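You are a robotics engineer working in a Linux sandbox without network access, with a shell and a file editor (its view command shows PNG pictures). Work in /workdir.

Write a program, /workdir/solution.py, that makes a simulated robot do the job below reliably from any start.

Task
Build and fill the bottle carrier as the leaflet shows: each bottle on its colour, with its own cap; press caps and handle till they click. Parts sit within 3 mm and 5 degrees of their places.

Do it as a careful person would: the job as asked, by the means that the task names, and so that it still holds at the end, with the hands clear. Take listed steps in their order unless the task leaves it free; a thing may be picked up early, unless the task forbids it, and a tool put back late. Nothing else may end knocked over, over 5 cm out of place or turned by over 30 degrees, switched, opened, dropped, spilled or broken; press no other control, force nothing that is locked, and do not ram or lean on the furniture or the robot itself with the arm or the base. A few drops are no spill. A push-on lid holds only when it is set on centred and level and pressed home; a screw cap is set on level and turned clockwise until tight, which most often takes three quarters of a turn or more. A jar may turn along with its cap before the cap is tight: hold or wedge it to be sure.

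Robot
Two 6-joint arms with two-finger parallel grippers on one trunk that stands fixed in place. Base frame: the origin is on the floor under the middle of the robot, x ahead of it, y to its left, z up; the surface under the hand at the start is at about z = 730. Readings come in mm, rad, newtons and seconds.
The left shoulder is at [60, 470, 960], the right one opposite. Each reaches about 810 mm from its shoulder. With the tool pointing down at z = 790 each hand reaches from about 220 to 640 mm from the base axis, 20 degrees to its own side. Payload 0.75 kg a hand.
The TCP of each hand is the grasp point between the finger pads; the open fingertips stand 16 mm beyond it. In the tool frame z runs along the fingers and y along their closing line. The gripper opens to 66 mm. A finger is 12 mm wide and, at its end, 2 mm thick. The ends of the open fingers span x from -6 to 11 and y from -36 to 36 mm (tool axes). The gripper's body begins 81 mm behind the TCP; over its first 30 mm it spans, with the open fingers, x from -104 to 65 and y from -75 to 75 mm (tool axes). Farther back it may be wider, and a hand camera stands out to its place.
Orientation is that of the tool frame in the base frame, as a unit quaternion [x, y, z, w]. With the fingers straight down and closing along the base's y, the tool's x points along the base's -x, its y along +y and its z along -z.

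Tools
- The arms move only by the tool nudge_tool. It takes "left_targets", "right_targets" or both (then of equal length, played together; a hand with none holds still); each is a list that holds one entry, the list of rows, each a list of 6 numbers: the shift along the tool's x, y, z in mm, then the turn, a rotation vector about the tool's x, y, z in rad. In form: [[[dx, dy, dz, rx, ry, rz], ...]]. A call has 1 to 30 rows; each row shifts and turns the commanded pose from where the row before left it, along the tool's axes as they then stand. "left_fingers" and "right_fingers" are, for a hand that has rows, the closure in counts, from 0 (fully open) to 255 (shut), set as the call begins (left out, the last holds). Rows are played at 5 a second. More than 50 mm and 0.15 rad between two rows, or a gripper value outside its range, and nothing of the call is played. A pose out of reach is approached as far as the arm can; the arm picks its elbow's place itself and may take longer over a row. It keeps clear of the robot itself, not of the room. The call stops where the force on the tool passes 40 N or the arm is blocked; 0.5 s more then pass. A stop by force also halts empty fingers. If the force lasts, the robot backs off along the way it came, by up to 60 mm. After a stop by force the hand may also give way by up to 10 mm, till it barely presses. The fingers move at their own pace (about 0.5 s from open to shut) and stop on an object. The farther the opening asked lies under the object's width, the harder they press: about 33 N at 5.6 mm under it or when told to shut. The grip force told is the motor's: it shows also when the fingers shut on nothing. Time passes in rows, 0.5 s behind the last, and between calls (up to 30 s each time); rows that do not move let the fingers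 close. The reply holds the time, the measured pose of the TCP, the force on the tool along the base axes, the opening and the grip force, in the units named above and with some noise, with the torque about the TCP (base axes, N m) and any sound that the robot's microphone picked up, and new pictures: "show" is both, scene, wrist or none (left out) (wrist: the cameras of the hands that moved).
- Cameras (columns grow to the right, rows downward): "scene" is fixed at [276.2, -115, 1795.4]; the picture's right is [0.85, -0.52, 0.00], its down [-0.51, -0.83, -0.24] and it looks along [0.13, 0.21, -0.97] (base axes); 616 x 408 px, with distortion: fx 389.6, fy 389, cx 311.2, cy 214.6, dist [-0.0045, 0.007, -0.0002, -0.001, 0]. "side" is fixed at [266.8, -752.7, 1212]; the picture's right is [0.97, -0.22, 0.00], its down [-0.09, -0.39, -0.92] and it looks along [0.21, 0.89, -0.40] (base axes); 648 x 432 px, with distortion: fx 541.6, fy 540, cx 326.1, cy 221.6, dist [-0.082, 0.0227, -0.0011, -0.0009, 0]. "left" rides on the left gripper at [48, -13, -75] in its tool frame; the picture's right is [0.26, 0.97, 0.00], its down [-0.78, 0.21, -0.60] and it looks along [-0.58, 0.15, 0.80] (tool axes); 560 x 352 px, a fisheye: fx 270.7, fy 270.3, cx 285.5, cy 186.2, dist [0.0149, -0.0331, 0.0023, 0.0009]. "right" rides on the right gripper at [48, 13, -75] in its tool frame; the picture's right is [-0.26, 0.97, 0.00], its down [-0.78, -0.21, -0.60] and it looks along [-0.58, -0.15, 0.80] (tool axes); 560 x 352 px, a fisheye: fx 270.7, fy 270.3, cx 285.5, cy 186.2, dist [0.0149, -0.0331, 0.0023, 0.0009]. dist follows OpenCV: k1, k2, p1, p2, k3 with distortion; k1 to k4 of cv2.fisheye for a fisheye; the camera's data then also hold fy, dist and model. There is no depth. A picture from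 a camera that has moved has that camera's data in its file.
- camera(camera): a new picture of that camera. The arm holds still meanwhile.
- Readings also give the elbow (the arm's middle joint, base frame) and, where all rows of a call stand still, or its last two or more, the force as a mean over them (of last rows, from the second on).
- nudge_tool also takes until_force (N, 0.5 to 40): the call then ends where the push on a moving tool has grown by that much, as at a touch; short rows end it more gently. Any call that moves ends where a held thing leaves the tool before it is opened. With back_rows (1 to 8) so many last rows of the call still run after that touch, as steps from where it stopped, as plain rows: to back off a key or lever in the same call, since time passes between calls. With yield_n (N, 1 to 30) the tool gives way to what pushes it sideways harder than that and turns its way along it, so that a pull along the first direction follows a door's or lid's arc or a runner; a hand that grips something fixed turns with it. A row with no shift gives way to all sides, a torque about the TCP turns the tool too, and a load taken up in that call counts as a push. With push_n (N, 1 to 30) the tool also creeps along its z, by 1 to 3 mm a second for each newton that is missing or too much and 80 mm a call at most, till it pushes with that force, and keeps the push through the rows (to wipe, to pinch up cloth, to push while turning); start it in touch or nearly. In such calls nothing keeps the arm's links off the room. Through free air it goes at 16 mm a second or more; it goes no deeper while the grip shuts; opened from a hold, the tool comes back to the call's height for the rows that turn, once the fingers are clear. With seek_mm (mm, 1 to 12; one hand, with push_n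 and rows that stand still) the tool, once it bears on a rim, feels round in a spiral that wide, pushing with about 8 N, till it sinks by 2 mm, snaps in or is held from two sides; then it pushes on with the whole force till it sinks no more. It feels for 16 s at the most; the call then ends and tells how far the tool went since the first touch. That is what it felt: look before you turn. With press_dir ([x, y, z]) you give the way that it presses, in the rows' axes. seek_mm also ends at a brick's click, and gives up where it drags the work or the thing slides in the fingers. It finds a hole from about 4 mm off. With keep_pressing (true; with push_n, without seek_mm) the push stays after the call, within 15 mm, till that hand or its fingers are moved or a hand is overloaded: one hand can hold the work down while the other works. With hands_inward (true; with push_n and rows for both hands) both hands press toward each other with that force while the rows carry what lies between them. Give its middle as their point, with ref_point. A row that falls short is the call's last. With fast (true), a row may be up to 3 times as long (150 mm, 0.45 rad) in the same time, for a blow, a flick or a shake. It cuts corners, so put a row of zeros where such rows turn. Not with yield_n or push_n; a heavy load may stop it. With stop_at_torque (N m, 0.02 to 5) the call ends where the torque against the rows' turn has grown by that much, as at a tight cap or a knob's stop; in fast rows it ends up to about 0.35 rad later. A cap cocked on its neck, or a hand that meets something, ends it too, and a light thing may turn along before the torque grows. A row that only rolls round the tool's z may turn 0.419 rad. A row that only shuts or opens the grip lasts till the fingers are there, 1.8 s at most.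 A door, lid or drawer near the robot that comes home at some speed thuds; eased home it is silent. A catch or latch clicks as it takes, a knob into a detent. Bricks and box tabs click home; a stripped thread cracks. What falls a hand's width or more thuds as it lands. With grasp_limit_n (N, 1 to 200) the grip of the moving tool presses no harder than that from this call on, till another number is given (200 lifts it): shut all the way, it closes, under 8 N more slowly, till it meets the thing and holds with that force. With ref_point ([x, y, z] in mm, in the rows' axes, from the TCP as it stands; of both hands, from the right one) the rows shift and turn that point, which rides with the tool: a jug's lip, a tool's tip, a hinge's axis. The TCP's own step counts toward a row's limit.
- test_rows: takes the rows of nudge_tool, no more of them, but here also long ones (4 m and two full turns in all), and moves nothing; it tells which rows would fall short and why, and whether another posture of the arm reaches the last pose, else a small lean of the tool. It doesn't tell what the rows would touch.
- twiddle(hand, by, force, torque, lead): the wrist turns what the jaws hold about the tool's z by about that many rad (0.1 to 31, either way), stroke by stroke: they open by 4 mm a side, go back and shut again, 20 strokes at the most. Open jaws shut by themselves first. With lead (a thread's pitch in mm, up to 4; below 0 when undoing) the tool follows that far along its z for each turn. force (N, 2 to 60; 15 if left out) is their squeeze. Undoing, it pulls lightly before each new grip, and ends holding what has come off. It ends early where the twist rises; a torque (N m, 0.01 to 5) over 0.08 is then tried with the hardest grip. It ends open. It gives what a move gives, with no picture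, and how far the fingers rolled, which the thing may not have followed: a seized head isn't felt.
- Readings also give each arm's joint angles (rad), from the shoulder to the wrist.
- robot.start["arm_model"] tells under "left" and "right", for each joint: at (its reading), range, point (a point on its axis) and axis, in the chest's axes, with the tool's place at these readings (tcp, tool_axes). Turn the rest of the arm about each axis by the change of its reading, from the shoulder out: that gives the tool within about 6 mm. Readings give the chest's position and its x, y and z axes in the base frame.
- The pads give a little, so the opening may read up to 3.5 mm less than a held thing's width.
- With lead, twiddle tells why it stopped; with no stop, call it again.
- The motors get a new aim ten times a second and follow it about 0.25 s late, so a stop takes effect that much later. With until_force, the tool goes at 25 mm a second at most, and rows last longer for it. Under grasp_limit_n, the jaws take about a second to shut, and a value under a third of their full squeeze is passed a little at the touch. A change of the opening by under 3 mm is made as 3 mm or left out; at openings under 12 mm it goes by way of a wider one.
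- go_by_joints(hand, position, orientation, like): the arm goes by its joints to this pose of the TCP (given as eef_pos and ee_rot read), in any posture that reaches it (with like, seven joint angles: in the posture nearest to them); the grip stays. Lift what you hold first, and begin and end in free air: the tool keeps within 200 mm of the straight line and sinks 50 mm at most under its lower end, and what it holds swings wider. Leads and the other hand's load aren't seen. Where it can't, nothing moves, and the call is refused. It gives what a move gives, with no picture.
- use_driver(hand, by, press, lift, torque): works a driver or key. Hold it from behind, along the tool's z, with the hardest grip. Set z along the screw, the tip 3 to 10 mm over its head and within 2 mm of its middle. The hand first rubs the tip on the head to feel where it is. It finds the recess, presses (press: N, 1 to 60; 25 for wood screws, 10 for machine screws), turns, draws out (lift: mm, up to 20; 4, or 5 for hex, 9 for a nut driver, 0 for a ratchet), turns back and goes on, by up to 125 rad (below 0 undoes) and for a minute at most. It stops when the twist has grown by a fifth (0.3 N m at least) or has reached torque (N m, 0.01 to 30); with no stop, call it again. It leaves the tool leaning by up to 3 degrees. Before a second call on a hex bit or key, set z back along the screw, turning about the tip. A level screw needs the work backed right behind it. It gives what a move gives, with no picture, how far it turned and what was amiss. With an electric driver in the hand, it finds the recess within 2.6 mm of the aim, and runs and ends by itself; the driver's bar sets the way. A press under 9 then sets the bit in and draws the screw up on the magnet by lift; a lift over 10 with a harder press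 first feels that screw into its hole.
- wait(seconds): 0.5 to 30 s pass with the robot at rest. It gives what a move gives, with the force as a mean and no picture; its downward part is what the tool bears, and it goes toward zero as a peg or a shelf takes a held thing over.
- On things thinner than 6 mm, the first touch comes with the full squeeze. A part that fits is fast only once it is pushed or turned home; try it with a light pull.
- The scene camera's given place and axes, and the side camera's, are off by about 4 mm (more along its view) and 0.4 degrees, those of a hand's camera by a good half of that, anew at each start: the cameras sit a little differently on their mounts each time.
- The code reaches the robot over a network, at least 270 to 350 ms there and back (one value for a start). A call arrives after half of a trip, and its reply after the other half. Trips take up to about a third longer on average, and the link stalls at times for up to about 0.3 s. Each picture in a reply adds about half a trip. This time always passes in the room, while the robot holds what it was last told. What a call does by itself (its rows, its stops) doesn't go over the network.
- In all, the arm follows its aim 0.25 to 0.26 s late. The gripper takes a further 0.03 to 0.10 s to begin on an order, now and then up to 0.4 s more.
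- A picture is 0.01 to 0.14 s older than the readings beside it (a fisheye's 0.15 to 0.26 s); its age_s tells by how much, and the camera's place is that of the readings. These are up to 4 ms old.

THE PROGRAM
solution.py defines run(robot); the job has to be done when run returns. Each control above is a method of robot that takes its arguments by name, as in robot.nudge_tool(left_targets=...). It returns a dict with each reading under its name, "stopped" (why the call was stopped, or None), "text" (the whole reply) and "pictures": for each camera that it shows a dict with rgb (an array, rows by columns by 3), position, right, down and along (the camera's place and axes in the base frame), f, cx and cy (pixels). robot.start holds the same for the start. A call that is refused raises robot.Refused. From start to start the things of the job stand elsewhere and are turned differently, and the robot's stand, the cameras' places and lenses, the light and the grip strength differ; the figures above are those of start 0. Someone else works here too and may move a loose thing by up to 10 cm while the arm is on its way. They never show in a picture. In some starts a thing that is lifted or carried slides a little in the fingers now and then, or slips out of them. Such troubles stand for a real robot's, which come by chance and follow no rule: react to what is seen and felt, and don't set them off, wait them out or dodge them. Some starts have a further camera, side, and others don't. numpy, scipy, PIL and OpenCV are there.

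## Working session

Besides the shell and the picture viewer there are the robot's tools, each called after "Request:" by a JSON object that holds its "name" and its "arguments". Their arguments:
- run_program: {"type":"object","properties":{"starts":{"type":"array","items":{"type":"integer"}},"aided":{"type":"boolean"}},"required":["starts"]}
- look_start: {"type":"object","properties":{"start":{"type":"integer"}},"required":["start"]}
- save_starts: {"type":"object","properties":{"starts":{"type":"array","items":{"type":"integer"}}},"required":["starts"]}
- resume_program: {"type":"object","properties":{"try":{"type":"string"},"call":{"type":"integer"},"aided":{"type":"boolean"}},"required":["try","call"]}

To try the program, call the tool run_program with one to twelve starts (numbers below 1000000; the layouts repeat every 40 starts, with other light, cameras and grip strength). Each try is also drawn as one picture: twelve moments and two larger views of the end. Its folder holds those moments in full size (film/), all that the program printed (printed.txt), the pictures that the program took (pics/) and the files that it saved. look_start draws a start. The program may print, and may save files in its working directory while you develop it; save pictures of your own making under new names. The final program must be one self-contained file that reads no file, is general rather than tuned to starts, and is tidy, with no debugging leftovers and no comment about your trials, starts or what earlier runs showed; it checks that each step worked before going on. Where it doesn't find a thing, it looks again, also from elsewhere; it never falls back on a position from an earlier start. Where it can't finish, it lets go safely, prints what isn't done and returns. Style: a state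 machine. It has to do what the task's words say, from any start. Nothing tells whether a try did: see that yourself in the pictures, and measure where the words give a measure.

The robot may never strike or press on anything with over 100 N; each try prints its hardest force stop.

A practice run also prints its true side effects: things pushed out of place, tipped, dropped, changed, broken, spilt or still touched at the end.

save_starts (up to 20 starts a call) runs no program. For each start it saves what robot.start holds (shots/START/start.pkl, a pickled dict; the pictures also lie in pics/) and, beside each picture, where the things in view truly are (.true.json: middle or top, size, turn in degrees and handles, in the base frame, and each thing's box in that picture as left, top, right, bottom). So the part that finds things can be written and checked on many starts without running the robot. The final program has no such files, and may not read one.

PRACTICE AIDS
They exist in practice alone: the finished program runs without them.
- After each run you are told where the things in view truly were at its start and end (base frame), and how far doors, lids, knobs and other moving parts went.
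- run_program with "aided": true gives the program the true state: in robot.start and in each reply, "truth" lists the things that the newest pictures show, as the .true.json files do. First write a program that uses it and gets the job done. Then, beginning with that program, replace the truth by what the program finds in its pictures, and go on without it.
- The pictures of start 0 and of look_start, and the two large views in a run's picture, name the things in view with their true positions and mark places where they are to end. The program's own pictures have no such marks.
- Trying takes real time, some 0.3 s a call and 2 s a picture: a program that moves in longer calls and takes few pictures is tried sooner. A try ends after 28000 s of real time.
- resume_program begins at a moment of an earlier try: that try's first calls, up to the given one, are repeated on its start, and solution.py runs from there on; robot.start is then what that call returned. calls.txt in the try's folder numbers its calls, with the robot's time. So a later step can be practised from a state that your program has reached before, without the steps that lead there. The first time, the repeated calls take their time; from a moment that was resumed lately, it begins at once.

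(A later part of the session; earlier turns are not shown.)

```bash
cd /workdir; cat src/i_job.py
```

```text
# ---------------------------------------------------------------------------------------------------- the job

class Job(Planner):
    """The state machine. Each state is a method that returns the name of the next.

    To begin:       wake, orient, survey, draw (as often as needed), calibrate, choose
    For each part:  choose, grasp, [hand_over], carry, insert, [centre], release, check, [press, check], choose
    To end:         choose, inspect, choose, finish, report
    On a setback:   recover, [put_down], locate, choose; or abandon, finish, report
    """

    MOST_SETBACKS, MOST_ATTEMPTS, MOST_PULLS = 25, 7, 6

    def __init__(self, robot):
        super().__init__(robot, self.hear)
        self.leaflet = [self.boards[:1], self.boards[1:3], self.boards[3:], self.bottles, self.caps, [self.handle]]
        self.part = None
        self.pulls = self.setbacks = 0
        self.inspected = False
        self.state = "wake"

    def run(self):
        while self.state:
            self.step()

    def step(self):
        """Runs one state. Whatever goes wrong in it, the hands are got out of it safely."""
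        try:
            self.state = getattr(self, self.state)()
        except Exception as setback:
            print(f"{self.state}: {setback}")
            self.setbacks += 1
            ending = {"abandon": "finish", "finish": "report", "report": None}
            self.state = ending.get(self.state, "recover" if self.setbacks < self.MOST_SETBACKS else "abandon")

    def hear(self, text):
        """Notes whether the part in work has clicked home or popped off again."""
        sounds = re.findall(r"\b(snap|click|pop)", text)
        if sounds and self.part and self.part.clicks:
            self.part.done = self.part.clicked = sounds[-1] != "pop"

    # ------------------------------------------------------------------------------------------ getting ready

    def wake(self):
        """Learns where each camera sits on its hand, from the fingers in its picture."""
        for arm in self.arms:
            arm.anchor()
            arm.move(arm.raised(arm.pose(), 1000))
            arm.park()
            arm.fingers(Arm.OPEN)
            self.belief.observe(arm.hand, [arm.view()])
        return "orient"

    def orient(self):
        """Finds the carrier and calibrates both arms on it."""
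        stations = [(self.left, (500, 50), -35, 65, 380), (self.left, (560, 150), -20, 60, 330),
                    (self.right, (500, -30), 45, 65, 350), (self.right, (380, 50), 60, 70, 350)]
        for arm, target, *way in stations:
            arm.fellow.park()
            if arm.watch(np.array([*target, TABLE + 20]), *way) and self.search_carrier(arm.view()):
                self.circle_carrier(arm, 300)
                self.circle_carrier(arm.fellow, 300)
                return "survey"
        raise Setback("the carrier is not to be found")

    def survey(self):
        """Finds both trays and all parts, from as many stations as that takes."""
        right = [(490, -240, 25, 78, 420), (500, -220, 0, 65, 350), (480, -320, 0, 75, 400), (520, -140, 30, 65, 380)]
        left = [(540, 330, 0, 70, 400), (480, 270, -25, 70, 400), (380, 330, 0, 88, 400), (380, 200, -50, 80, 380),
                (420, 480, 20, 80, 350), (600, 330, -30, 55, 280), (280, 330, -60, 80, 350), (600, 240, 10, 55, 300)]
        for arm, stations, things in ((self.right, right, [self.kit]), (self.left, left, self.bottles + self.caps)):
            arm.fellow.park()
            for number, (x, y, *way) in enumerate(stations):
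                if number < 2 or not all(thing.known for thing in things):
                    if arm.watch(np.array([x, y, TABLE + 20]), *way):
                        self.take_stock(arm.view())
        return "draw"

    def draw(self):
        """Draws the carrier in by one of its walls, in as many goes as the arms need."""
        carrier, path = self.carrier, self.plan_slide()
        distance, angle = gap(carrier.pose(), path[-1])
        if distance < 18 and angle < 8:
            return "calibrate"
        self.pulls += 1
        if self.pulls > self.MOST_PULLS:
            print("draw: the carrier cannot be drawn in any farther")
            return "calibrate"
        arm, hold, path = self.plan_pull(path)
        arm.fellow.park()
        arm.fingers(40)
        if self.close_in(arm, carrier, hold, STIR) and gap(carrier.pose(), path[0])[0] <= 12:
            arm.fingers(0)
            if arm.grips(WALL):
                carrier.attach(arm.hand)
                for stretch in np.array_split(path[1:], -(-len(path) // 13)):
                    arm.move(*shift(z=1) @ stretch @ inv(carrier.local), step=20, free=False)
                carrier.attach(None)
            carrier.reset(None, upright(carrier.pose(), TABLE), spread(5, 0.1, 0.05, 3))
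            arm.fingers(30)
        arm.back_off(70)
        self.find_carrier(arm)
        return "draw"

    def calibrate(self):
        """Calibrates both arms where they are going to work."""
        for arm in self.arms:
            self.circle_carrier(arm, 210)
        return "choose"

    # ------------------------------------------------------------------------------------------ putting parts in

    def choose(self):
        """Picks the next part in the order of the leaflet, and among equals one that the fingers have room for."""
        steps = [[part for part in step if not (part.done or part.given_up)] for step in self.leaflet]
        waiting = next((step for step in steps if step), [])
        if waiting in ([], [self.handle]) and not self.inspected:
            return "inspect"
        if not waiting:
            return "finish"
        if not all(part.known for part in waiting):
            self.part = next(part for part in waiting if not part.known)
            return "locate"
        if isinstance(waiting[0], Bottle):
            waiting.sort(key=lambda part: (not part.standing(), -norm(part.pose()[:3, 3] - self.left.shoulder)))
        rooms = {}
        for part in sorted(waiting, key=lambda part: not part.fallen):
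            rooms[part] = self.plan_grasp(part)
            if rooms[part] < 0 and part.fallen:
                rooms[part] = self.plan_pick(part)
            if rooms[part] > (0.5 if part.fallen else 2.5):
                break
        self.part = part = max(rooms, key=rooms.get)
        part.attempts += 1
        if rooms[part] >= 0 and part.attempts <= self.MOST_ATTEMPTS:
            return "grasp"
        if isinstance(part, Bottle) and part.standing():
            part.given_up = True
            return "choose"
        if part.attempts > self.MOST_ATTEMPTS:
            return "abandon"
        raise Setback(f"there is no room to take the {part.name}")

    def grasp(self):
        """Takes the part and lifts it. A bottle that already stands in its cell is only shifted, and a part that
        can be had only by a thin end is only brought nearer."""
        part, arm = self.part, self.part.arm
        self.inspected = False
        if arm.side * arm.fellow.pose()[1, 3] > 0:
            arm.fellow.park()
        arm.claim([part.pose() @ part.hold])
        standing = isinstance(part, Bottle) and part.standing() and not part.passing
        if standing:
            self.take_post(part)
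        arm.anchor()
        arm.fingers(part.opening())
        if not self.close_in(arm, part, part.hold, part.stir):
            raise Setback(f"the {part.name} is not as it was seen")
        arm.fingers(0)
        if not arm.grips(part.width):
            raise Setback(f"the fingers missed the {part.name}")
        part.lay, part.mishaps = shift(*-part.pose()[:3, 3]) @ part.pose(), 0
        part.taken()
        if standing:
            self.track(part, self.look(*self.arms, skip=[part]), spread(0.3), scales=(1, 8))
            arm.move(part.tool_at(np.eye(4)), free=False)
            return "centre"
        arm.move(shift(z=part.lift) @ arm.pose(), step=20)
        return "put_down" if part.width < part.girth else "hand_over" if part.passing else "carry"

    def hand_over(self):
        """Passes the part to the other hand, which takes it the way it has to go in."""
        part, giver, taker = self.part, self.part.arm, self.part.arm.fellow
        if not self.track(part, self.look(giver, skip=[part]), part.slide, giver.pads()):
            raise Setback(f"the {part.name} is not seen in the fingers")
        taker.park()
        hold, goal = self.offer(part)
        self.track(part, self.look(giver, skip=[part]), part.slide / 2, giver.pads())
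        giver.hand.loosen(spread(2.5, 2.5, 0.5, 0.5))
        taker.anchor()
        taker.fingers(part.girth + part.play)
        if not self.close_in(taker, part, hold, part.shake / 2):
            raise Setback(f"the {part.name} is not as it was seen")
        taker.fingers(0)
        if not taker.grips(part.girth):
            raise Setback(f"the fingers missed the {part.name}")
        giver.fingers(part.opening())
        part.arm, part.hold, part.goal, part.lay = taker, hold, goal, np.eye(4)
        part.width, part.passing = part.girth, False
        part.taken()
        giver.retreat(80)
        giver.park()
        return "carry"

    def carry(self):
        """Takes the part to just over its seat, finding with both cameras how it sits in the fingers."""
        part, arm = self.part, self.part.arm
        arm.claim([part.tool_at(pose) for pose in (*part.looks(), np.eye(4))])
        for number, pose in enumerate(part.looks()):
            if number == 0:
                arm.travel(arm.raised(part.tool_at(pose), 0))
                self.take_post(part)
                arm.anchor()
            else:
                arm.move(part.tool_at(pose))
            views = self.look(*self.arms, skip=[part, part.home, self.carrier])
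            if self.track(self.carrier, views, STIR / 4, enough=0.65) == 0:
                arm.back_off(60)
                self.find_carrier(arm.fellow)
                raise Setback("the carrier was not where it had been")
            if part.home is not self.carrier:
                self.track(part.home, views, spread(0.5), scales=(1,) if number else (1, 3))
            if not self.track(part, views, part.slide / (3 if number else 1), arm.pads()):
                raise Setback(f"the {part.name} is not seen in the fingers")
        if isinstance(part, Bottle):
            part.local = shift(*arm.bias) @ part.local
        return "insert"

    def insert(self):
        """Lowers the part in short steps, till it is down or bears on something. One that strays from its line
        before it has entered is raised for another go."""
        def halted():
            return arm.miss()[2] >= 2.2

        part, arm = self.part, self.part.arm
        first, *way = part.way_in()
        foot = part.local[:3, 3]
        arm.settle(part.tool_at(first), 0.8, foot)
        for pose in way:
            for push in part.pushes:
                above_rim = part.height() > part.rim
                if above_rim and not push:
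                    arm.steer(foot)
                arm.drive(part.tool_at(pose), push=push)
                at_rim = above_rim and (part.height() < part.rim + 2 or halted())
                if at_rim and norm(arm.miss(foot)[:2]) > part.capture + 0.4 * part.strays:
                    part.strays += 1
                    arm.move(part.tool_at(part.looks()[-1]))
                    return "insert"
                if not halted() or part.height() < part.rest:
                    break
            if halted() or part.height() < part.rest:
                break
        if isinstance(part, Bottle) and part.height() < 8:
            return "centre"
        if push:
            arm.unload()
        return "release"

    def centre(self):
        """Slides a bottle on the floor of its cell to the middle of its dot."""
        part, arm, push = self.part, self.part.arm, 0
        for attempt in range(8):
            *aside, height = part.error()[:3, 3]
            if norm(aside) < 0.6 + 0.12 * attempt and height < 1.2 + 0.15 * attempt:
                break
            push += 2 if height > 1.2 and push < 8 else 0
            arm.steer(part.local[:3, 3])
            arm.drive(part.tool_at(np.eye(4)), push=push)
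        return "release"

    def release(self):
        """Lets the part go. Where a bottle then stands tells how far the cameras misjudge one in the fingers."""
        part, arm = self.part, self.part.arm
        expected = part.error()[:2, 3]
        part.let_go()
        arm.fingers(part.ajar())
        arm.back_off(60)
        self.review(part)
        if isinstance(part, Bottle) and part.standing() and part.attempts == 1:
            surprise = (inv(arm.pose()) @ self.carrier.pose())[:3, :2] @ (part.error()[:2, 3] - expected)
            arm.bias += np.clip(surprise, -1.5, 1.5) * [0.6, 0.3, 0]
        return "check"

    def check(self):
        """A part is done when it has clicked or, if it has no click, when it is seen in its seat."""
        part = self.part
        part.done = part.clicked if part.clicks else part.seated()
        if not part.done and part.entered() and part.presses < 2 * part.attempts:
            return "press"
        if isinstance(part, Cap):
            part.home.done = part.home.seated()
        return "choose"

    def press(self):
        """Presses on the middle of the part, harder and harder till it clicks. Of a part that has no click, the
        fingertips tell how far it has gone down."""
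        part, arm = self.part, self.part.arm
        part.presses += 1
        arm.fingers(part.pressing_width)
        aim = self.plan_press(part)
        arm.travel(shift(z=25) @ aim)
        arm.settle(shift(z=7) @ aim, 1)
        for push in range(0, 56 if part.clicks else 20, 4):
            arm.drive(shift(z=-1) @ aim, push=push)
            aim[2, 3] = min(aim[2, 3], arm.pose()[2, 3])
            if part.clicked or arm.force > 32:
                break
        arm.unload()
        if part.clicked:
            part.reset(part.home, part.goal, part.shake / 10)
        elif part.clicks:
            part.loosen(part.shake / 2)
        else:
            sunk = apply(part.pose(), (0, 0, part.top)) - apply(arm.pose(), FINGERTIPS)
            part.local = shift(z=-sunk[2]) @ part.local
            part.let_go()
        arm.back_off(55)
        self.review(part)
        return "check"

    def inspect(self):
        """Looks at the filled carrier from both sides, and has what is off its place put right."""
        target = apply(self.carrier.pose(), (0, 0, 70))
        for bottle in self.bottles:
            bottle.loosen(bottle.shake / 2)
        for arm in self.arms:
            if arm.peer(target, 0, 60, 230):
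                view = arm.view()
                self.track(self.carrier, [view], STIR / 2)
                for bottle in self.bottles:
                    self.track(bottle, [view], bottle.shake / 5, scales=(1,))
        for bottle in self.bottles:
            bottle.done = bottle.seated()
        self.inspected = True
        return "choose"

    # ------------------------------------------------------------------------------------------ setbacks

    def recover(self):
        """Gets the hands out of what went wrong, and goes on with the part if it is still in the fingers."""
        part = self.part
        if part and part.held():
            arm = part.arm
            if part.clicked:
                return "release"
            if part.passing and arm.fellow.cramped():
                arm.fellow.fingers(Arm.OPEN)
                arm.fellow.retreat(70)
            if arm.grips(part.width):
                part.mishaps += 1
                if not part.passing:
                    arm.back_off(np.clip(part.lift - part.height(), 0, part.lift))
                return "put_down" if part.mishaps > 2 else "hand_over" if part.passing else "carry"
            part.parent, part.local, part.fallen = None, None, True
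            arm.back_off(70)
        elif part and part.parent is part.home:
            part.fallen = True
        if self.carrier.parent:
            self.carrier.attach(None)
        for arm in self.arms:
            if arm.cramped():
                arm.fingers(min(Arm.OPEN, arm.width + 12))
                arm.back_off(70)
        return "orient" if part is None else "choose" if part.clicked else "locate"

    def locate(self):
        """Looks for a part that is not where it should be, first round that place and then everywhere. One that has
        fallen may have upset others."""
        part = self.part
        places = [part.middle()[:2]] if part.known else [part.arm.pose()[:2, 3]] if part.arm else []
        places += [(500, 300), (330, 20), (500, -250), (330, 450), (580, -20), (330, -400)]
        for place, swing in product(places, (0, 50, -50)):
            target = np.array([*place, TABLE + 20])
            if not (views := self.look_over(part, target, swing, 330)):
                continue
            for view in views:
                self.take_stock(view)
            shown = [view for view in views if part.known and self.belief.exposure(part, view) > 0.4]
            there = shown and (self.track(part, shown, STIR / 4, scales=(1,)) or 0) > 0.7 * part.fallen
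            if there or self.rummage(part, views, target, 240):
                for other in self.parts:
                    if part.fallen and other.known and not other.done and any(self.missing(other, v) for v in views):
                        self.rummage(other, views, other.middle(), 140)
                if there or self.examine(part):
                    return "choose"
        return "abandon"

    def put_down(self):
        """Sets the part in the fingers down on the table, to take it afresh."""
        part, arm = self.part, self.part.arm
        spot = self.plan_rest(part)
        arm.travel(shift(z=40) @ spot)
        arm.settle(shift(z=5) @ spot, 3)
        arm.drive(shift(z=-1) @ spot, push=2)
        part.attach(None)
        part.loosen(part.shake)
        part.fallen = True
        arm.fingers(part.opening())
        arm.back_off(70)
        return "locate"

    # ------------------------------------------------------------------------------------------ the end

    def abandon(self):
        """Gives the job up, with nothing left in the fingers."""
        if self.part and self.part.held() and self.part.arm.grips(self.part.width):
            self.put_down()
        return "finish"

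    def finish(self):
        """Takes the hands clear. The first may have had to wait for the second."""
        for arm in (*self.arms, self.left):
            arm.park()
        return "report"

    def report(self):
        missing = [part.name for part in self.parts if not part.done]
        print("Not done: " + ", ".join(missing) if missing else "The carrier is built and filled.")


def run(robot):
    Job(robot).run()
```

```bash
cd /workdir; cat src/e_parts.py; cat src/g_scene.py
```

```text
# ---------------------------------------------------------------------------------------------------- parts

def ranked(holds, cost=0.0):
    """Holds in the order of preference, each with its cost."""
    return [(cost + 0.1 * rank, hold) for rank, hold in enumerate(holds)]


class Part(Body):
    """A thing to be put in. Its seat is a pose on its home, and its looks and its way in are relative to the seat.

    Holds are the poses of a hand in which the part can be put in. Rests are the ways it may lie after a fall, each
    with its headings, and picks are the holds, each with its width, in which it is then picked up for the other hand.
    """

    turns = (0,)
    clicks = False
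    pushes, rest, capture = (0, 4, 8), 1.0, np.inf
    lift, entry = 40.0, 80.0
    stir, shake = spread(2, 0.3, 0.6, 1), spread(1.5, 1.5, 2, 1)
    slide = np.array([1.5, 0.5, 1.5, *np.radians([1.5, 3, 1])])

    def __init__(self, belief, name, shape, home, seat):
        super().__init__(belief, name, shape)
        self.home, self.seat, self.width = home, seat, self.girth
        self.arm = self.hold = self.goal = self.lay = None
        self.done = self.given_up = self.clicked = self.passing = self.fallen = False
        self.attempts = self.mishaps = self.presses = self.strays = 0

    def ajar(self):
        return min(Arm.OPEN, self.width + 12)

    def opening(self):
        return self.ajar() if self.parent is self.home else min(Arm.OPEN, self.width + self.play)

    def held(self):
        return self.arm is not None and self.parent is self.arm.hand

    def taken(self):
        """Has the belief leave the part in the fingers that have just shut on it."""
        self.attach(self.arm.hand)
        self.loosen(self.shake / 2, self.arm.pads())

    def place(self):
        return self.home.pose() @ self.goal

    def tool_at(self, pose):
        """The pose of the hand that has the part at this pose relative to its seat."""
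        return self.place() @ pose @ inv(self.local)

    def error(self):
        """The part's pose relative to its seat, in the nearest of the turns that look alike."""
        error = inv(self.home.pose() @ self.seat) @ self.pose()
        return error @ turn("z", min(self.turns, key=lambda angle: abs(wrap(heading(error[:3, 0]) + angle))))

    def height(self):
        return self.error()[2, 3]

    def seated(self):
        error = self.error()
        *aside, above = apply(error, (0, 0, 0.6 * self.top)) - [0, 0, 0.6 * self.top]
        return norm(aside) < 2.8 and abs(above) < 2 and gap(error, np.eye(4))[1] < 5

    def entered(self):
        """Whether the part is so far in that a push would bring it home."""
        error = self.error()
        return norm(error[:2, 3]) < 4.5 and error[2, 3] < self.rim - 1.5 and gap(error, np.eye(4))[1] < 8

    def let_go(self):
        """Has the belief leave the part where it comes to rest when the fingers open."""
        self.attach(self.home)
        self.loosen(self.shake)


class Board(Part):
    """A divider or the plate. One lower corner goes in first and draws the carrier into line for the other.
    Its spans are where the fingers take it from edge to edge when it lies flat."""

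    turns = (0, 180)
    play, pressing_width = 23.0, 0.0
    rim, drop = WALL_TOP - FLOOR, 16.0
    rests = [(turn("y", pitch) @ turn("x", lean), range(0, 360, 10))
             for pitch, lean in ((0, 90), (0, 60), (0, 120), (0, 28), (0, 152), (0, 0), (30, 90), (-30, 90), (90, 0))]

    def __init__(self, belief, name, shape, home, seat):
        self.half, self.girth, self.top = shape.skin.max(0) * [1, 2, 1]
        super().__init__(belief, name, shape, home, seat)
        self.picks = [(shift(x, 0, z) @ turn("x", 90) @ fingertips((0, 0, 0), yaw + flip, tilt, 2.2 - abs(tilt) / 12),
                       width) for x, z, yaw, width in self.spans for flip in (0, 180) for tilt in (0, 15, -15, 30, -30)]
        self.picks += [(fingertips((side * (self.half - 14), 0, z), yaw, tilt), self.girth)
                       for side, z, yaw, tilt in product((-1, 1), (14, self.top - 14), (0, 180), range(0, 360, 30))
                       if (z == 14) == (90 <= tilt <= 270)]

    def leaning(self, offset, height, drop):
        """The board with its leading corner at this height, shifted that way and so much below the other."""
        lean = turn("y", np.degrees(np.arcsin(drop / 2 / self.half)))
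        return shift(self.half + offset, 0, height) @ lean @ shift(-self.half)

    def looks(self):
        return [self.leaning(-2.5, self.top + 12, self.drop), self.leaning(-2.5, self.rim + 9, self.drop)]

    def way_in(self):
        drop, caught = self.drop, self.rim - self.drop / 2
        steps = ((-2.5, self.rim + 4, drop), (-2.5, caught, drop), (1.5, caught, drop), (1.5, caught - 1, drop / 2),
                 (1.4, caught - 4, 0), (1, caught - 11, 0), (0.6, caught / 3, 0), (0.6, 0.5, 0))
        return [self.leaning(*step) for step in steps]

    def let_go(self):
        if self.entered() and self.height() < 4:
            self.reset(self.home, self.goal, spread(0.8, 1, 1, 0.5))
        else:
            super().let_go()


class LongDivider(Board):
    """In the tray the handle stands close by it, so it is taken near one end, with the hand leaning away."""

    holds = ranked(fingertips((x, 0, 38), 180, tilt) for x, tilt in ((62, 48), (66, 52), (68, 58), (10, 0), (10, 15)))
    spans = [(x, 30, 0, 60) for x in (0, -12, 12, -55, 55, -76, 76)]

    def __init__(self, belief, carrier):
        super().__init__(belief, "long divider", board_shape(186, 5, 60, GROOVES, (53, 31)), carrier, shift(z=FLOOR))


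class ShortDivider(Board):
    holds = ranked(fingertips((22, 0, 38), yaw, tilt) for tilt in (0, 10, 20, 30) for yaw in (180, 0))
    spans = [(x, 30, 0, 60) for x in (-24, 24)]

    def __init__(self, belief, carrier, groove):
        super().__init__(belief, "short divider", board_shape(126, 5, 60, (0,), (5, 29)), carrier,
                         shift(groove, 0, FLOOR) @ turn("z", 90))


class Plate(Board):
    """The plate finds its slot by sliding down the wall."""

    rim, drop = 25.0, 10.0
    holds = ranked(fingertips((0, 0, 44), yaw, tilt) for tilt in (0, 10, 20, 30) for yaw in (180, 0))
    spans = [(0, 17, 90, 50)]

    def __init__(self, belief, carrier):
        super().__init__(belief, "name plate", plate_shape(), carrier, shift(0, -74.5, 12))

    @property
    def turns(self):
        return (0, 180) if self.fallen else (0,)

    def looks(self):
        return [shift(y=-3.5 * self.goal[1, 1]) @ pose for pose in super().looks()]

    def way_in(self):
        return [shift(y=1.5 * self.goal[1, 1]) @ pose for pose in super().way_in()]


class Round(Part):
    turns = tuple(range(0, 360, 15))
    stir = spread(2)

    def loosen(self, doubt, axes=None):
        """A turn about the part's own axis makes no difference."""
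        super().loosen(doubt, axes)
        spin = self.span.stop - 1
        self.belief.cov[spin] = self.belief.cov[:, spin] = 0

    def error(self):
        error = inv(self.home.pose() @ self.seat) @ self.pose()
        return error @ turn("z", -heading(error[:3, 0]))


class Bottle(Round):
    girth, play = 50.0, 12.0
    lift, entry = 110.0, 80.0
    pushes, rim = (0, 3), 3.0
    shake = spread(1)
    holds = ranked(fingertips((0, 0, height), 0, tilt) for height in (59, 67) for tilt in (0, 8, 14, 18, 22, 26, 30))
    rests = [(np.eye(4), (0,)), *((turn("y", lean), range(0, 360, 15)) for lean in (90, 60, 30))]
    picks = [(fingertips((0, 0, height), 0, side * tilt, 8), 50.0)
             for height, tilt, side in product((32, 18), (90, 75, 105, 60, 120, 135), (1, -1))]

    def __init__(self, belief, colour, carrier):
        super().__init__(belief, colour + " bottle", bottle_shape(colour), carrier, shift(*DOTS[colour], FLOOR))

    def pieces(self):
        return self.load()

    def seated(self):
        """A bottle without its cap has to be nearer to its place, since capping shifts it."""
        slack = (1.4 if len(self.load()) == 1 else 2.2) + 0.2 * self.attempts
        return self.standing() and norm(self.error()[:2, 3]) < min(slack, 3)

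    def standing(self):
        error = self.error()
        return norm(error[:2, 3]) < 9 and abs(error[2, 3]) < 3 and slant(error) < 4

    def entered(self):
        return False

    def let_go(self):
        self.attach(self.home)
        if abs(self.height()) < 5:
            self.reset(self.home, upright(self.local, FLOOR), self.shake)
        else:
            self.loosen(spread(2, 2, 3))

    def looks(self):
        return [shift(z=75), shift(z=25)]

    def way_in(self):
        return [shift(z=z) for z in (7, 3, 0)]


class Cap(Round):
    girth, play, pressing_width = 2 * CAP_RADIUS, 17.4, 16.0
    clicks = True
    top, entry, rim, rest, capture = CAP_TOP, 45.0, 9.0, 5.5, 2.0
    shake = spread(1.2, 1.2, 0.6)
    slide = np.array([1.5, 0.5, 1.5, *np.radians([0.4, 0.7, 0.4])])
    holds = (ranked(fingertips((0, 0, 3.5 + tilt / 10), 0, tilt) for tilt in (0, 6, 12, 18, 24, 30))
             + ranked((fingertips((0, 0, 9 + tilt / 10), 0, tilt) for tilt in (0, 6, 12, 18)), 3.4))
    rests = [(np.eye(4), (0,)), (turn("y", 30), range(0, 360, 45)), (turn("y", 90), range(0, 180, 20))]
    picks = [(fingertips((0, 0, CAP_TOP / 2), 0, tilt, 4), 2 * CAP_RADIUS)
             for tilt in (165, -165, 150, -150, 180, 135, -135, 120, -120, 105, -105, 90, -90, 75, -75)]

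    def __init__(self, belief, colour, bottle):
        super().__init__(belief, colour + " cap", cap_shape(colour), bottle, shift(z=96.5))

    def let_go(self):
        if norm(self.error()[:2, 3]) < 8 and self.height() < 7.5:
            bottle = self.home
            bottle.reset(bottle.home, bottle.local @ shift(*self.error()[:2, 3] / 2), bottle.shake)
            self.reset(bottle, shift(z=1) @ self.seat, spread(0.25, 1, 0.8))
        else:
            super().let_go()

    def mistaken(self, view):
        """Whether the picture shows the cap the other way up than believed, which is then put right. Both ends have
        the same outline, but the top is evenly lit and the hollow is not."""
        sight = unit(apply(inv(self.pose()), view.camera.pose()[:3, 3]) - [0, 0, CAP_TOP / 2])
        end = CAP_TOP * (sight[2] > 0)
        face = apply(self.pose(), np.vstack([circle((0, 0, end), radius, radius + 3) for radius in (3, 7, 10, 13)]))
        pixels = view.pixels(face[self.belief.visible(view, face, self, solid=False)])
        if abs(sight[2]) < 0.6 or len(pixels) < 25:
            return False
        shades, ramp = sample(view.hsv[..., 2], pixels[None])[0], np.c_[pixels, np.ones(len(pixels))]
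        hollow = (shades - ramp @ np.linalg.lstsq(ramp, shades)[0]).std() > 0.06 * shades.mean()
        if hollow != (sight[2] > 0):
            return False
        self.reset(self.parent, self.local @ shift(z=CAP_TOP) @ turn("x", 180), self.shake)
        return True

    def looks(self):
        return [shift(*(-28 * self.hold[:2, 0]), 45), shift(z=22)]

    def way_in(self):
        return [shift(z=z) for z in (17, 13.5, 10.5, 7.5, 4.5, 2)]


class Handle(Part):
    turns = (0, 180)
    girth, play, pressing_width = 18.8, 31.2, 40.0
    clicks = True
    lift, entry, rim, rest, capture = 45.0, 60.0, 23.5, 2.0, 3.0
    top = HANDLE_HEIGHT + 9
    shake = spread(1.5, 1.5, 1.5, 1)
    holds = ranked(shift(z=HANDLE_HEIGHT) @ turn("x", side * tilt) @ pointing((0, 0, 3), 0)
                   for tilt in (0, 12, 20, 26, 32, 38) for side in (-1, 1))
    rests = [(turn("x", lean), range(0, 360, 8)) for lean in (88, 68, 108, 45, 0)]
    picks = [(shift(x, 0, HANDLE_HEIGHT) @ turn("x", roll) @ fingertips((0, 0, 0), yaw, tilt, 6 - abs(tilt) / 12), 18.8)
             for tilt, roll, x, yaw in product((0, 20, -20), (90, 105, 75, 60), (-38, 38), (0, 180))]
    picks += [(shift(x, 0, z) @ turn("x", 90) @ fingertips((0, 0, 0), yaw, tilt, 3 - abs(tilt) / 12), 7.4)
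              for tilt, z, x, yaw in product((0, 25, -25), (105, 70), (-SOCKET_X, SOCKET_X), (90, -90))]

    def __init__(self, belief, carrier):
        super().__init__(belief, "handle", handle_shape(), carrier, shift(z=24.3))

    def looks(self):
        return [shift(z=56), shift(z=38)]

    def way_in(self):
        return [shift(z=z) for z in (32, 27, 23, 18, 12, 6, 1)]


# ---------------------------------------------------------------------------------------------------- the scene

STIR = spread(2.0, 0.0, 0.0, 1.0)  # how far a thing on the table may have shifted unnoticed


class Scene:
    """The arms and the things of the job, and the ways to find and follow them in pictures."""

    def __init__(self, robot, hear):
        self.belief = belief = Belief()
        self.left, self.right = self.arms = [Arm(robot, belief, name, hear) for name in ("left", "right")]
        self.left.fellow, self.right.fellow = self.right, self.left
        self.room = Body(belief, "room", room_shape(), local=np.eye(4))
        self.carrier = carrier = Body(belief, "carrier", carrier_shape())
        self.kit = Body(belief, "blue tray", kit_shape())
        self.tray = Body(belief, "white tray", tray_shape((-128, 128), (-116.5, 116.5)))
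        self.boards = [LongDivider(belief, carrier), *(ShortDivider(belief, carrier, x) for x in GROOVES),
                       Plate(belief, carrier)]
        self.bottles = [Bottle(belief, colour, carrier) for colour in COLOURS]
        self.caps = [Cap(belief, colour, bottle) for colour, bottle in zip(COLOURS, self.bottles)]
        self.handle = Handle(belief, carrier)
        self.parts = [*self.boards, *self.bottles, *self.caps, self.handle]

    def look(self, *arms, skip=()):
        """Takes pictures, and fits the nearest things in them to keep the arms calibrated."""
        views = [arm.view() for arm in arms]
        for view in views:
            eye = view.camera.pose()[:3, 3]
            near = [body for body in (self.carrier, *self.parts) if body.known and body not in skip
                    and body.parent not in self.bottles and self.belief.exposure(body, view) > 0.3]
            near.sort(key=lambda body: norm(apply(body.pose(), body.shape.skin) - eye, axis=1).min())
            for body in near[:4]:
                self.belief.observe(body, [view], 0.7)
        return views

    def look_over(self, part, target, swing, distance):
        """Pictures of a place where the part may be, from both sides as far as the arms reach."""
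        near, far = sorted(self.arms, key=lambda arm: norm(target - arm.shoulder))
        arms = [near] if near.peer(target, swing, 60, distance) else []
        if any(far.watch(target, heading(target - far.shoulder), 50, distance + extra) for extra in (40, 160)):
            arms.append(far)
        return self.look(*arms, skip=[part])

    def track(self, body, views, doubt, axes=None, scales=(1, 3, 8), enough=0.8):
        """Fits the body near its believed pose, allowing it more and more of a move. Returns how well it fits: 0 if
        it is not there, None if it is out of view. A faint fit counts only if more leeway does not shift it."""
        before, merits, places, fits = self.belief.save(), [], [], []
        for number, scale in enumerate(scales):
            body.loosen(scale * doubt, axes)
            if (quality := self.belief.observe(body, views, 0)) is not None:
                merits.append(quality - 0.06 * number)
                places.append(body.middle())
                fits.append(self.belief.save())
            self.belief.restore(before)
            if quality is None or merits[-1] > enough:
                break
        if not fits:
            return None
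        steady = len(fits) > 1 and norm(places[0] - places[-1]) < 1
        if max(merits) < (0.4 if steady else 0.55):
            return 0
        self.belief.restore(fits[np.argmax(merits)])
        return max(merits)

    def missing(self, body, view):
        """Fits the body to the picture, and tells whether it is unknown or plainly not where it was."""
        if not body.known:
            return True
        shown = self.belief.exposure(body, view)
        return shown > 0.3 and not self.track(body, [view], STIR / 8, scales=(1, 12)) and shown > 0.55

    def floor_at(self, point):
        """The height of the tray's floor or the table under a point."""
        for tray in (self.kit, self.tray):
            if tray.known and tray.shape.distance(apply(inv(tray.pose()), [(*point[:2], TABLE + 2)]))[0] < 0:
                return TABLE + TRAY_FLOOR
        return TABLE

    def overlap(self, part):
        """How deep the part would reach into other things than the trays."""
        skip = *part.load(), self.kit, self.tray, self.room
        return -self.belief.clearance([(part.shape, np.eye(4))], [part.pose()], skip)[0]

    def search(self, body, view, poses, least=0.75):
        """Looks all over a picture for a body that stands upright."""
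        def fit(pose):
            round_part = isinstance(body, Round)
            if round_part and self.tray.known:
                pose = upright(pose, self.floor_at(pose[:3, 3]))
            self.belief.discover(body, view, pose, spread(60, 0.3, 0.05, 0 if round_part else 20))
            quality = self.belief.observe(body, [view], least) or 0
            shown = self.belief.exposure(body, view) > (0.55 if body is not self.carrier else 0.4)
            return quality if quality > least and shown and not (round_part and self.overlap(body) > 4) else 0

        with body.ignored():
            poses = Clues(view, body).by_colour(poses)
        return self.belief.best_of(poses, fit)

    def search_carrier(self, view):
        return self.search(self.carrier, view, grid((220, 720), (-220, 300), 10, [TABLE], range(0, 360, 10)))

    def search_kit(self, view):
        """Looks for the blue tray. Its clips then tell where to look for the boards and the handle."""
        if self.search(self.kit, view, grid((380, 720), (-460, -40), 10, [TABLE], range(-130, -45, 5)), 0.8):
            for part, clip in zip((*self.boards, self.handle), KIT_CLIPS):
                part.reset(self.kit, shift(*clip, TRAY_FLOOR), spread(1, 0.3, 0.4 if part is self.handle else 1, 0.7))
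            self.handle.loosen(np.radians([0, 0, 0, 2.7, 0, 0]), self.handle.pose())

    def search_tray(self, view):
        """Looks for the white tray round the bottles."""
        x, y, _ = np.transpose([bottle.pose()[:3, 3] for bottle in self.bottles])
        self.tray.reset(None, shift(np.sort(x)[-2] - 93, np.median(y), TABLE), spread(9, 0, 0, 3))
        if self.belief.exposure(self.tray, view) < 0.4 or (self.belief.observe(self.tray, [view], 0.75) or 0) < 0.75:
            self.tray.local = None

    def take_stock(self, view):
        """Refines what is known with this picture and looks in it for what is not, or is not where it was."""
        if self.missing(self.carrier, view):
            self.search_carrier(view)
        if not self.kit.known:
            self.search_kit(view)
        for body in (*self.boards, self.handle, self.tray):
            self.missing(body, view)
        for bottle in sorted(self.bottles, key=lambda bottle: not bottle.known):
            if not bottle.done and self.missing(bottle, view):
                self.search(bottle, view, grid((220, 740), (60, 640), 6, [TABLE + TRAY_FLOOR]), 0.7)
        if not self.tray.known and all(bottle.known for bottle in self.bottles):
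            self.search_tray(view)
        for cap in self.caps:
            if self.tray.known and not cap.done and self.missing(cap, view):
                self.search(cap, view, grid((200, 720), (0, 640), 4, [TABLE + 3]))

    def rummage(self, part, views, place, reach):
        """Looks for a part that may lie in any way within reach of a place."""
        def fit(pose):
            self.belief.discover(part, views[0], pose, spread(8, 8, 5, 5))
            self.belief.observe(part, views)
            part.loosen(part.shake, shift(*part.middle()))
            quality = self.belief.observe(part, views) or 0
            return (quality - 0.65) * search.evidence() ** 0.5 if quality > 0.7 else 0

        with part.ignored():
            search = Rummage(views, part)
            poses = search.likeliest(place, reach)
        found = self.belief.best_of(poses, fit)
        part.fallen |= found
        return found

    def examine(self, part):
        """Whether a part that was found from afar also shows from near by: first afresh, then from other sides."""
        target, found = part.middle(), False
        for swing in (0, 55, -55):
            if not (views := self.look_over(part, target, swing, 160 + part.shape.bounds()[1])):
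                continue
            if not found:
                found = self.rummage(part, views, target, 40)
            elif (self.track(part, views, part.shake) or 0) > 0.7:
                return True
        part.local = None
        return False

    def find_carrier(self, first):
        """Finds the carrier again after it has moved, with this arm's camera or else with the other's."""
        for arm in (first, first.fellow):
            if arm.peer(self.carrier.pose()[:3, 3], 0, 62, 260):
                view = arm.view()
                if self.track(self.carrier, [view], STIR) or self.search_carrier(view):
                    return
        raise Setback("the carrier is not to be found")

    def circle_carrier(self, arm, distance):
        """Lets the arm see the carrier in several postures, which settles the offsets of its joints."""
        target = self.carrier.pose()[:3, 3] + [0, 0, 20]
        for swing, elevation in ((0, 50), (55, 65), (-55, 65)):
            if arm.peer(target, swing, elevation, distance):
                view = arm.view()
                arm.linkage.doubt_more()
                self.belief.observe(arm.hand, [view])
                self.track(self.carrier, [view], STIR / 4, scales=(1, 10, 30))

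    def close_in(self, arm, body, hold, doubt):
        """Brings the open fingers round the body, looking on the way. False if it is not as it was believed to be."""
        aloft = body.parent is arm.fellow.hand
        for distance in (75, 22):
            grasp = body.pose() @ hold
            stop = short_of(grasp, distance, aloft)
            if distance == 75:
                arm.travel(arm.raised(stop, 0))
            else:
                arm.move(stop)
            views = self.look(arm, skip=[body])
            if not self.track(body, views, doubt) or gap(body.pose() @ hold, grasp)[0] > 15:
                return False
            if distance == 75 and body in self.caps and body.fallen and body.mistaken(*views):
                return False
        if aloft:
            arm.meet(body.pose() @ hold)
        else:
            arm.settle(body.pose() @ hold, 1.2)
        return True

    def review(self, part):
        """Looks with both cameras how the part and what bears it stand now."""
        views = self.look(*self.arms, skip=[part, part.home, self.carrier])
        self.track(self.carrier, views, STIR / 2)
        if part.home is not self.carrier:
            self.track(part.home, views, spread(0.5), scales=(1, 3))
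        if not part.clicked and not self.track(part, views, part.shake / 10, scales=(1, 10, 30, 80), enough=0.6):
            raise Setback(f"the {part.name} is not where it was left")
```

```bash
cd /workdir; cat src/h_plan.py; cat dev/build.sh; ls dev; cat runs/037_start62/printed.txt; sed -n 160,230p runs/037_start62/calls.txt
```

```text
# ---------------------------------------------------------------------------------------------------- planning

WORK_PLACE = np.array([305.0, 24.0])  # the patch of the table that both arms reach with ease


class Planner(Scene):
    """Chooses ways, holds and posts for the cameras that keep clear of all that is in the scene."""

    def table_map(self, corner, step):
        """For each cell of a map of the table, the distance to the nearest thing other than the carrier."""
        cells = corner + np.stack(np.meshgrid(np.arange(0, 800, step), np.arange(0, 900, step)), -1)
        points = np.c_[cells.reshape(-1, 2), np.full(cells.size // 2, TABLE + 10)]
        skip = self.carrier, *self.left.limbs, *self.right.limbs
        free = (self.belief.distance(points, skip) >= 3).reshape(cells.shape[:2]).astype(np.uint8)
        return step * (cv2.distanceTransform(free, cv2.DIST_L2, 5) - cv2.distanceTransform(1 - free, cv2.DIST_L2, 5))

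    def plan_slide(self):
        """Poses along which the carrier slides, clear of the other things, to where both arms reach it."""
        corner, step = np.array([100.0, -400.0]), 4.0
        room = self.table_map(corner, step)
        outline = np.array([complex(x, y) for x, y, _ in field((-102, 102), (-72, 72), 0, (9, 7))]
                           + [120, -120, -28 - 81j, 28 - 81j])
        pose = self.carrier.pose()
        start = np.array([*pose[:2, 3], heading(pose[:3, 0])])
        blend = np.array([np.interp(np.linspace(0, 3, 37), range(4), knot) for knot in np.eye(4)]).T
        best = np.inf, None
        for goal_yaw in start[2] + wrap(np.array([-90, 90]) - start[2]):
            mean = np.linspace(start, [*WORK_PLACE, goal_yaw], 4)
            width = np.array([(0, 0, 0), (50, 50, 30), (50, 50, 30), (12, 25, 2)], float)
            for _ in range(14):
                draws = mean + width * self.belief.random.standard_normal((400, 4, 3))
                paths = blend @ draws
                feet = paths[..., :1] + 1j * paths[..., 1:2] + np.exp(1j * np.radians(paths[..., 2:])) * outline
                gaps = sample(room, (np.stack([feet.real, feet.imag], -1).reshape(400, -1, 2) - corner) / step)
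                crowding = np.maximum(0, 24 - gaps.reshape(feet.shape).min(2)) ** 2
                cost = (norm(np.diff(draws, axis=1) * [1, 1, 1.5], axis=2).sum(1) + 4 * crowding.mean(1)
                        + crowding.max(1) + 2 * crowding[:, -1] + 10 * np.maximum(0, 216 - feet[:, -1, -1].real) ** 2
                        + (((draws[:, -1] - [*WORK_PLACE, goal_yaw]) / [1.5, 2.5, 0.3]) ** 2).sum(1))
                elite = draws[np.argsort(cost)[:25]]
                mean, width = elite.mean(0), 0.7 * elite.std(0) + 0.4 * width
                if cost.min() < best[0]:
                    best = cost.min(), paths[cost.argmin()]
        return [shift(x, y, TABLE) @ turn("z", yaw) for x, y, yaw in best[1]]

    def plan_pull(self, path):
        """The arm and the hold on a wall that take the carrier farthest along a path, and that part of the path."""
        spots = [(x, y * (WALL_Y + WALL / 2), 0) for x in (-64, 64) for y in (-1, 1)]
        spots += [(x * (WALL_X + WALL / 2), y, 90) for x in (-1, 1) for y in (-36, 36)]
        options = []
        for arm, (x, y, yaw), flip, tilt in product(self.arms, spots, (0, 180), (0, 15, 28, 40, 50)):
            hold = fingertips((x, y, WALL_TOP - 20), yaw + flip, tilt)
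            if np.isfinite(arm.strain(path[0] @ hold) + arm.strain(shift(z=50) @ path[0] @ hold)):
                strains, rolls = [], [arm.joints(path[0] @ hold)[5]]
                for pose in path:
                    rolls.append(arm.joints(pose @ hold)[5])
                    if not np.isfinite(strain := arm.strain(pose @ hold)) or abs(rolls[-1] - rolls[-2]) > 1:
                        break
                    strains.append(strain)
                options.append((len(strains) - tilt / 25 - max(strains), len(strains), arm, hold))
        best = 0, None, None, []
        for merit, count, arm, hold in sorted(options, key=lambda option: -option[0]):
            if merit > best[0]:
                rooms = arm.room([pose @ hold for pose in path[:count]], 40, (self.carrier, *arm.fellow.limbs))
                free = min(np.flatnonzero(rooms < 12), default=count)
                if merit - count + free > best[0]:
                    best = merit - count + free, arm, hold, path[:free]
        if len(best[3]) < 3:
            raise Setback("no wall of the carrier is within reach")
        return best[1:]

    def rate(self, arm, part, base, hold, lift, width, opening):
        """For the part at a pose and a hand that closes on it in a hold: the merit, the room and the best of the
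        turns that look alike."""
        poses = [base @ turn("z", angle) @ hold for angle in part.turns]
        strains = np.array([max(arm.strain(pose), arm.strain(shift(z=lift) @ pose)) for pose in poses])
        rooms = np.full(len(poses), -np.inf)
        within = np.flatnonzero(np.isfinite(strains))
        if len(within):
            skip = *part.load(), *arm.fellow.limbs
            rooms[within] = arm.room([poses[i] for i in within], opening, skip, opening - width)
        merits = np.minimum(rooms, 0.2 * np.minimum(rooms, 8) + 2.4) - 5 * (rooms < 0) - 1.5 * strains
        choice = np.argmax(merits)
        return merits[choice], rooms[choice], turn("z", part.turns[choice])

    def rate_seat(self, arm, part, hold):
        return self.rate(arm, part, part.home.pose() @ part.seat, hold, part.entry, part.girth, part.girth + 12)

    def plan_grasp(self, part):
        """Chooses the arm, the hold and the turn at the seat that leave the hand room and strain the arm least.
        Returns that room."""
        found = -np.inf, -np.inf
        part.width, part.passing = part.girth, False
        for arm, (cost, hold) in product(self.arms, part.holds):
            here, room, spin = self.rate(arm, part, part.pose(), hold, part.lift, part.girth, part.opening())
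            if here - cost > found[0]:
                there, space, respin = self.rate_seat(arm, part, hold)
                if min(here, there) - cost > found[0]:
                    found = min(here, there) - cost, min(room, space)
                    part.arm, part.hold, part.goal = arm, spin @ hold, part.seat @ respin @ inv(spin)
        return found[1]

    def plan_pick(self, part):
        """Chooses the arm and the hold for a part that lies so that it has to change hands. Returns the room."""
        found = -np.inf, -np.inf
        for arm, (hold, width) in product(self.arms, part.picks):
            opening = min(Arm.OPEN, width + part.play)
            merit, room, spin = self.rate(arm, part, part.pose(), hold, part.lift, width, opening)
            grasp = part.pose() @ spin @ hold
            merit += slant(grasp) / 40 - 4 * (width < part.girth)
            if room >= 0 and merit > found[0]:
                way = [short_of(grasp, distance) for distance in (20, 40, 60, 75)]
                if arm.room(way, opening, (*part.load(), *arm.fellow.limbs)).min() >= 0:
                    found = merit, room
                    part.arm, part.hold, part.width, part.passing = arm, spin @ hold, width, True
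        return found[1]

    def plan_takeover(self, part):
        """The holds, each with its goal, in which the other hand has most room to take the part and to put it in."""
        giver, taker = part.arm, part.arm.fellow
        hand = [(gripper_shape(part.girth + part.play, part.play), np.eye(4))]
        others = [body for body in self.belief.solids() if body is not giver.hand]
        options = []
        for cost, hold in part.holds:
            there, space, respin = self.rate_seat(taker, part, hold)
            for spin in (turn("z", angle) for angle in part.turns if space > 0):
                way = [part.pose() @ spin @ hold @ shift(z=-back) for back in (0, 25, 50, 75)]
                if (room := self.belief.clearance(hand, way, others).min()) > 2:
                    options.append((min(room, 10) / 2 + there - cost, spin @ hold, part.seat @ respin @ inv(spin)))
        return sorted(options, key=lambda option: -option[0])[:16]

    def offer(self, part):
        """Holds the part out where the other arm reaches it with ease. Returns that arm's hold and goal."""
        giver, taker = part.arm, part.arm.fellow
        takeovers, options = self.plan_takeover(part), []
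        draws = self.belief.random.uniform((360, -90, 930, -20, 0, -180), (520, 90, 1200, 140, 105, 180), (1200, 6))
        for *point, yaw, tilt, roll in draws:
            pose = pointing(point, -giver.side * yaw, tilt) @ turn("z", roll)
            if (strain := giver.strain(pose)) < 1.5:
                for merit, hold, goal in takeovers:
                    grasp = pose @ part.local @ hold
                    if (other := taker.strain(grasp)) < 1.5:
                        other = max(other, taker.strain(grasp @ shift(z=-75)))
                        options.append((merit - 2 * (strain + other), pose, hold, goal))
        for merit, pose, hold, goal in sorted(options, key=lambda option: -option[0])[:30]:
            with giver.imagine(pose):
                way = [part.pose() @ hold @ shift(z=-back) for back in (0, 75)]
                free = np.isfinite(merit) and taker.room(way, Arm.OPEN, (*part.load(), giver.hand)).min() > 30
            if free and giver.go(pose):
                return hold, goal
        raise Setback(f"the {part.name} cannot change hands")

    def take_post(self, part):
        """Sends the other arm to watch the part's seat from the side, clear of the arm that works there."""
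        worker, watcher = part.arm, part.arm.fellow
        stops = [part.tool_at(pose) for pose in (*part.looks(), np.eye(4))]
        target = apply(part.place() @ part.looks()[-1], part.shape.skin.mean(0))
        posts = [watcher.facing(target, *way) for way in product(range(-180, 180, 20), (22, 36, 50), (190, 250, 310))]
        posts = [watcher.pose()] + [post for post in posts if watcher.strain(post) < 1.5]
        rooms = watcher.room(posts, Arm.OPEN)
        for stop in (shift(z=70) @ stops[0], *stops):
            with worker.imagine(stop):
                rooms = np.minimum(rooms, watcher.room(posts, Arm.OPEN))
        merits = np.full(len(posts), -np.inf)
        with worker.imagine(stops[-2]):
            for i in np.flatnonzero(rooms > 30):
                with watcher.imagine(posts[i]):
                    sights = [target - arm.camera.pose()[:3, 3] for arm in self.arms]
                    merits[i] = (2 * self.belief.exposure(part, watcher.eye) + norm(np.cross(*unit(np.array(sights))))
                                 + self.belief.exposure(part.home, watcher.eye) + 0.4 * (i == 0)
                                 - norm(target - watcher.camera.pose()[:3, 3]) / 250 - watcher.strain(posts[i]) / 4)
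        if any(i == 0 or watcher.go(posts[i]) for i in np.argsort(-merits)[:6] if np.isfinite(merits[i])):
            watcher.fingers(Arm.OPEN)
        elif not watcher.park() and rooms[0] < 10:
            raise Setback(f"the {watcher.name} arm cannot get out of the way")

    def plan_press(self, part):
        """The pose of the hand with its fingertips on the middle of the part's top."""
        def cost(pose):
            return arm.strain(pose) + (180 - slant(pose)) / 10 + gap(pose, arm.pose())[1] / 200

        arm, top = part.arm, apply(part.pose(), (0, 0, part.top))
        yaws = range(-180, 180, 15) if isinstance(part, Round) else heading(part.pose()[:3, 1]) + np.array([0, 180])
        return min((fingertips(top, yaw, tilt) for tilt in (0, 6, 12, 18) for yaw in yaws), key=cost)

    def plan_rest(self, part):
        """The pose of the hand that sets the part on a free spot of the table, lying as it did before."""
        arm, height = part.arm, TABLE - apply(part.lay, part.shape.skin)[:, 2].min()
        spots = grid((260, 600), (-440, 450), 40, [height], range(0, 360, 30)) @ part.lay @ inv(part.local)
        spots = [spot for spot in spots if arm.strain(spot) < 1]
        if not spots:
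            raise Setback(f"there is no place to put the {part.name} down")
        rooms = arm.room(shift(z=40) @ spots, None, arm.fellow.limbs)
        return spots[np.argmax(np.minimum(rooms, 40) - [arm.strain(spot) for spot in spots])]
#!/bin/bash
# usage: dev/build.sh ["python options line"]
cd /workdir; cat src/*.py > solution.py; python - "$1" <<'PY'
import sys
open('solution.py','a').write(open('dev/wrap.py').read().replace('#OPTIONS',sys.argv[1] if len(sys.argv)>1 else ''))
PY
python -c "import ast;ast.parse(open('/workdir/solution.py').read())"
_all.py
b1.py
b2.py
belerr.py
brief.sh
build.sh
c1.py
ck.py
d1.py
d2.py
d3.py
d4.py
d5.py
d6.py
d7.py
e1.py
e2.py
e3.py
e4.py
e5.py
ed.py
err.py
err5.pkl
ev.py
even.py
exp_base.py
f2.py
f3.py
fake.py
fing.pkl
geo.py
h1.py
joints.pkl
lag.py
lag2.py
lib.py
log.sh
m1.py
m10.py
m11.py
m12.py
m13.py
m14.py
m15.py
m16.py
m17.py
m18.py
m2.py
m3.py
m4.py
m5.py
m6.py
m7.py
m8.py
m9.py
mkset.py
mkset2.py
mont.py
off.py
ov.sh
plate.py
plot.py
poses1.pkl
poses2.pkl
poses4.pkl
rel.py
ring.py
set
set.pkl
set2.pkl
set29.pkl
st.py
st.sh
sum.sh
sum2.sh
t031.txt
t1.pkl
t1.py
t2.py
t3.py
t4.py
t_fall.py
t_rum.py
t_set.py
t_set2.py
tr.py
wrap.py
x_rum.py
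x_rum2.py
grasp: the name plate is not as it was seen
grasp: the name plate is not as it was seen
grasp: the name plate is not as it was seen
grasp: the name plate is not as it was seen
grasp: the name plate is not as it was seen
grasp: the name plate is not as it was seen
Not done: name plate, red bottle, orange bottle, yellow bottle, green bottle, blue bottle, purple bottle, red cap, orange cap, yellow cap, green cap, blue cap, purple cap, handle
160 336.0 s nudge_tool
161 337.0 s nudge_tool
162 338.2 s nudge_tool
163 339.5 s nudge_tool
164 340.9 s nudge_tool
165 342.9 s nudge_tool
166 343.2 s camera
167 343.8 s camera
168 345.5 s go_by_joints
169 347.3 s nudge_tool
170 353.3 s nudge_tool
171 353.6 s camera
172 356.0 s nudge_tool
173 356.3 s camera
174 358.1 s nudge_tool
175 359.6 s nudge_tool
176 361.3 s nudge_tool
177 365.5 s nudge_tool
178 372.4 s nudge_tool
179 379.5 s nudge_tool
180 380.6 s go_by_joints
181 380.9 s camera
182 381.4 s camera
183 383.8 s nudge_tool
184 384.1 s camera
185 384.6 s camera
186 386.4 s nudge_tool
187 387.4 s nudge_tool
188 388.5 s nudge_tool
189 389.7 s nudge_tool
190 390.7 s nudge_tool
191 391.7 s nudge_tool
192 392.7 s nudge_tool
193 394.7 s nudge_tool
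194 396.7 s nudge_tool
195 397.1 s camera
196 397.6 s camera
197 405.4 s nudge_tool
198 407.5 s nudge_tool
199 408.5 s go_by_joints
200 410.1 s nudge_tool
201 414.6 s nudge_tool
202 414.9 s camera
203 417.5 s nudge_tool
204 417.8 s camera
205 419.7 s nudge_tool
206 422.0 s nudge_tool
207 425.4 s nudge_tool
208 426.9 s nudge_tool
209 431.3 s nudge_tool
210 432.8 s nudge_tool
211 433.2 s camera
212 433.7 s camera
213 468.2 s nudge_tool
214 471.1 s nudge_tool
215 475.7 s nudge_tool
216 476.0 s camera
217 476.6 s camera
218 511.3 s nudge_tool
219 515.0 s nudge_tool
220 519.8 s nudge_tool
221 520.1 s camera
222 520.5 s camera
223 555.4 s nudge_tool
224 560.6 s nudge_tool
225 565.4 s nudge_tool
226 565.7 s camera
227 566.2 s camera
228 601.0 s nudge_tool
229 606.5 s nudge_tool
230 611.0 s nudge_tool
```

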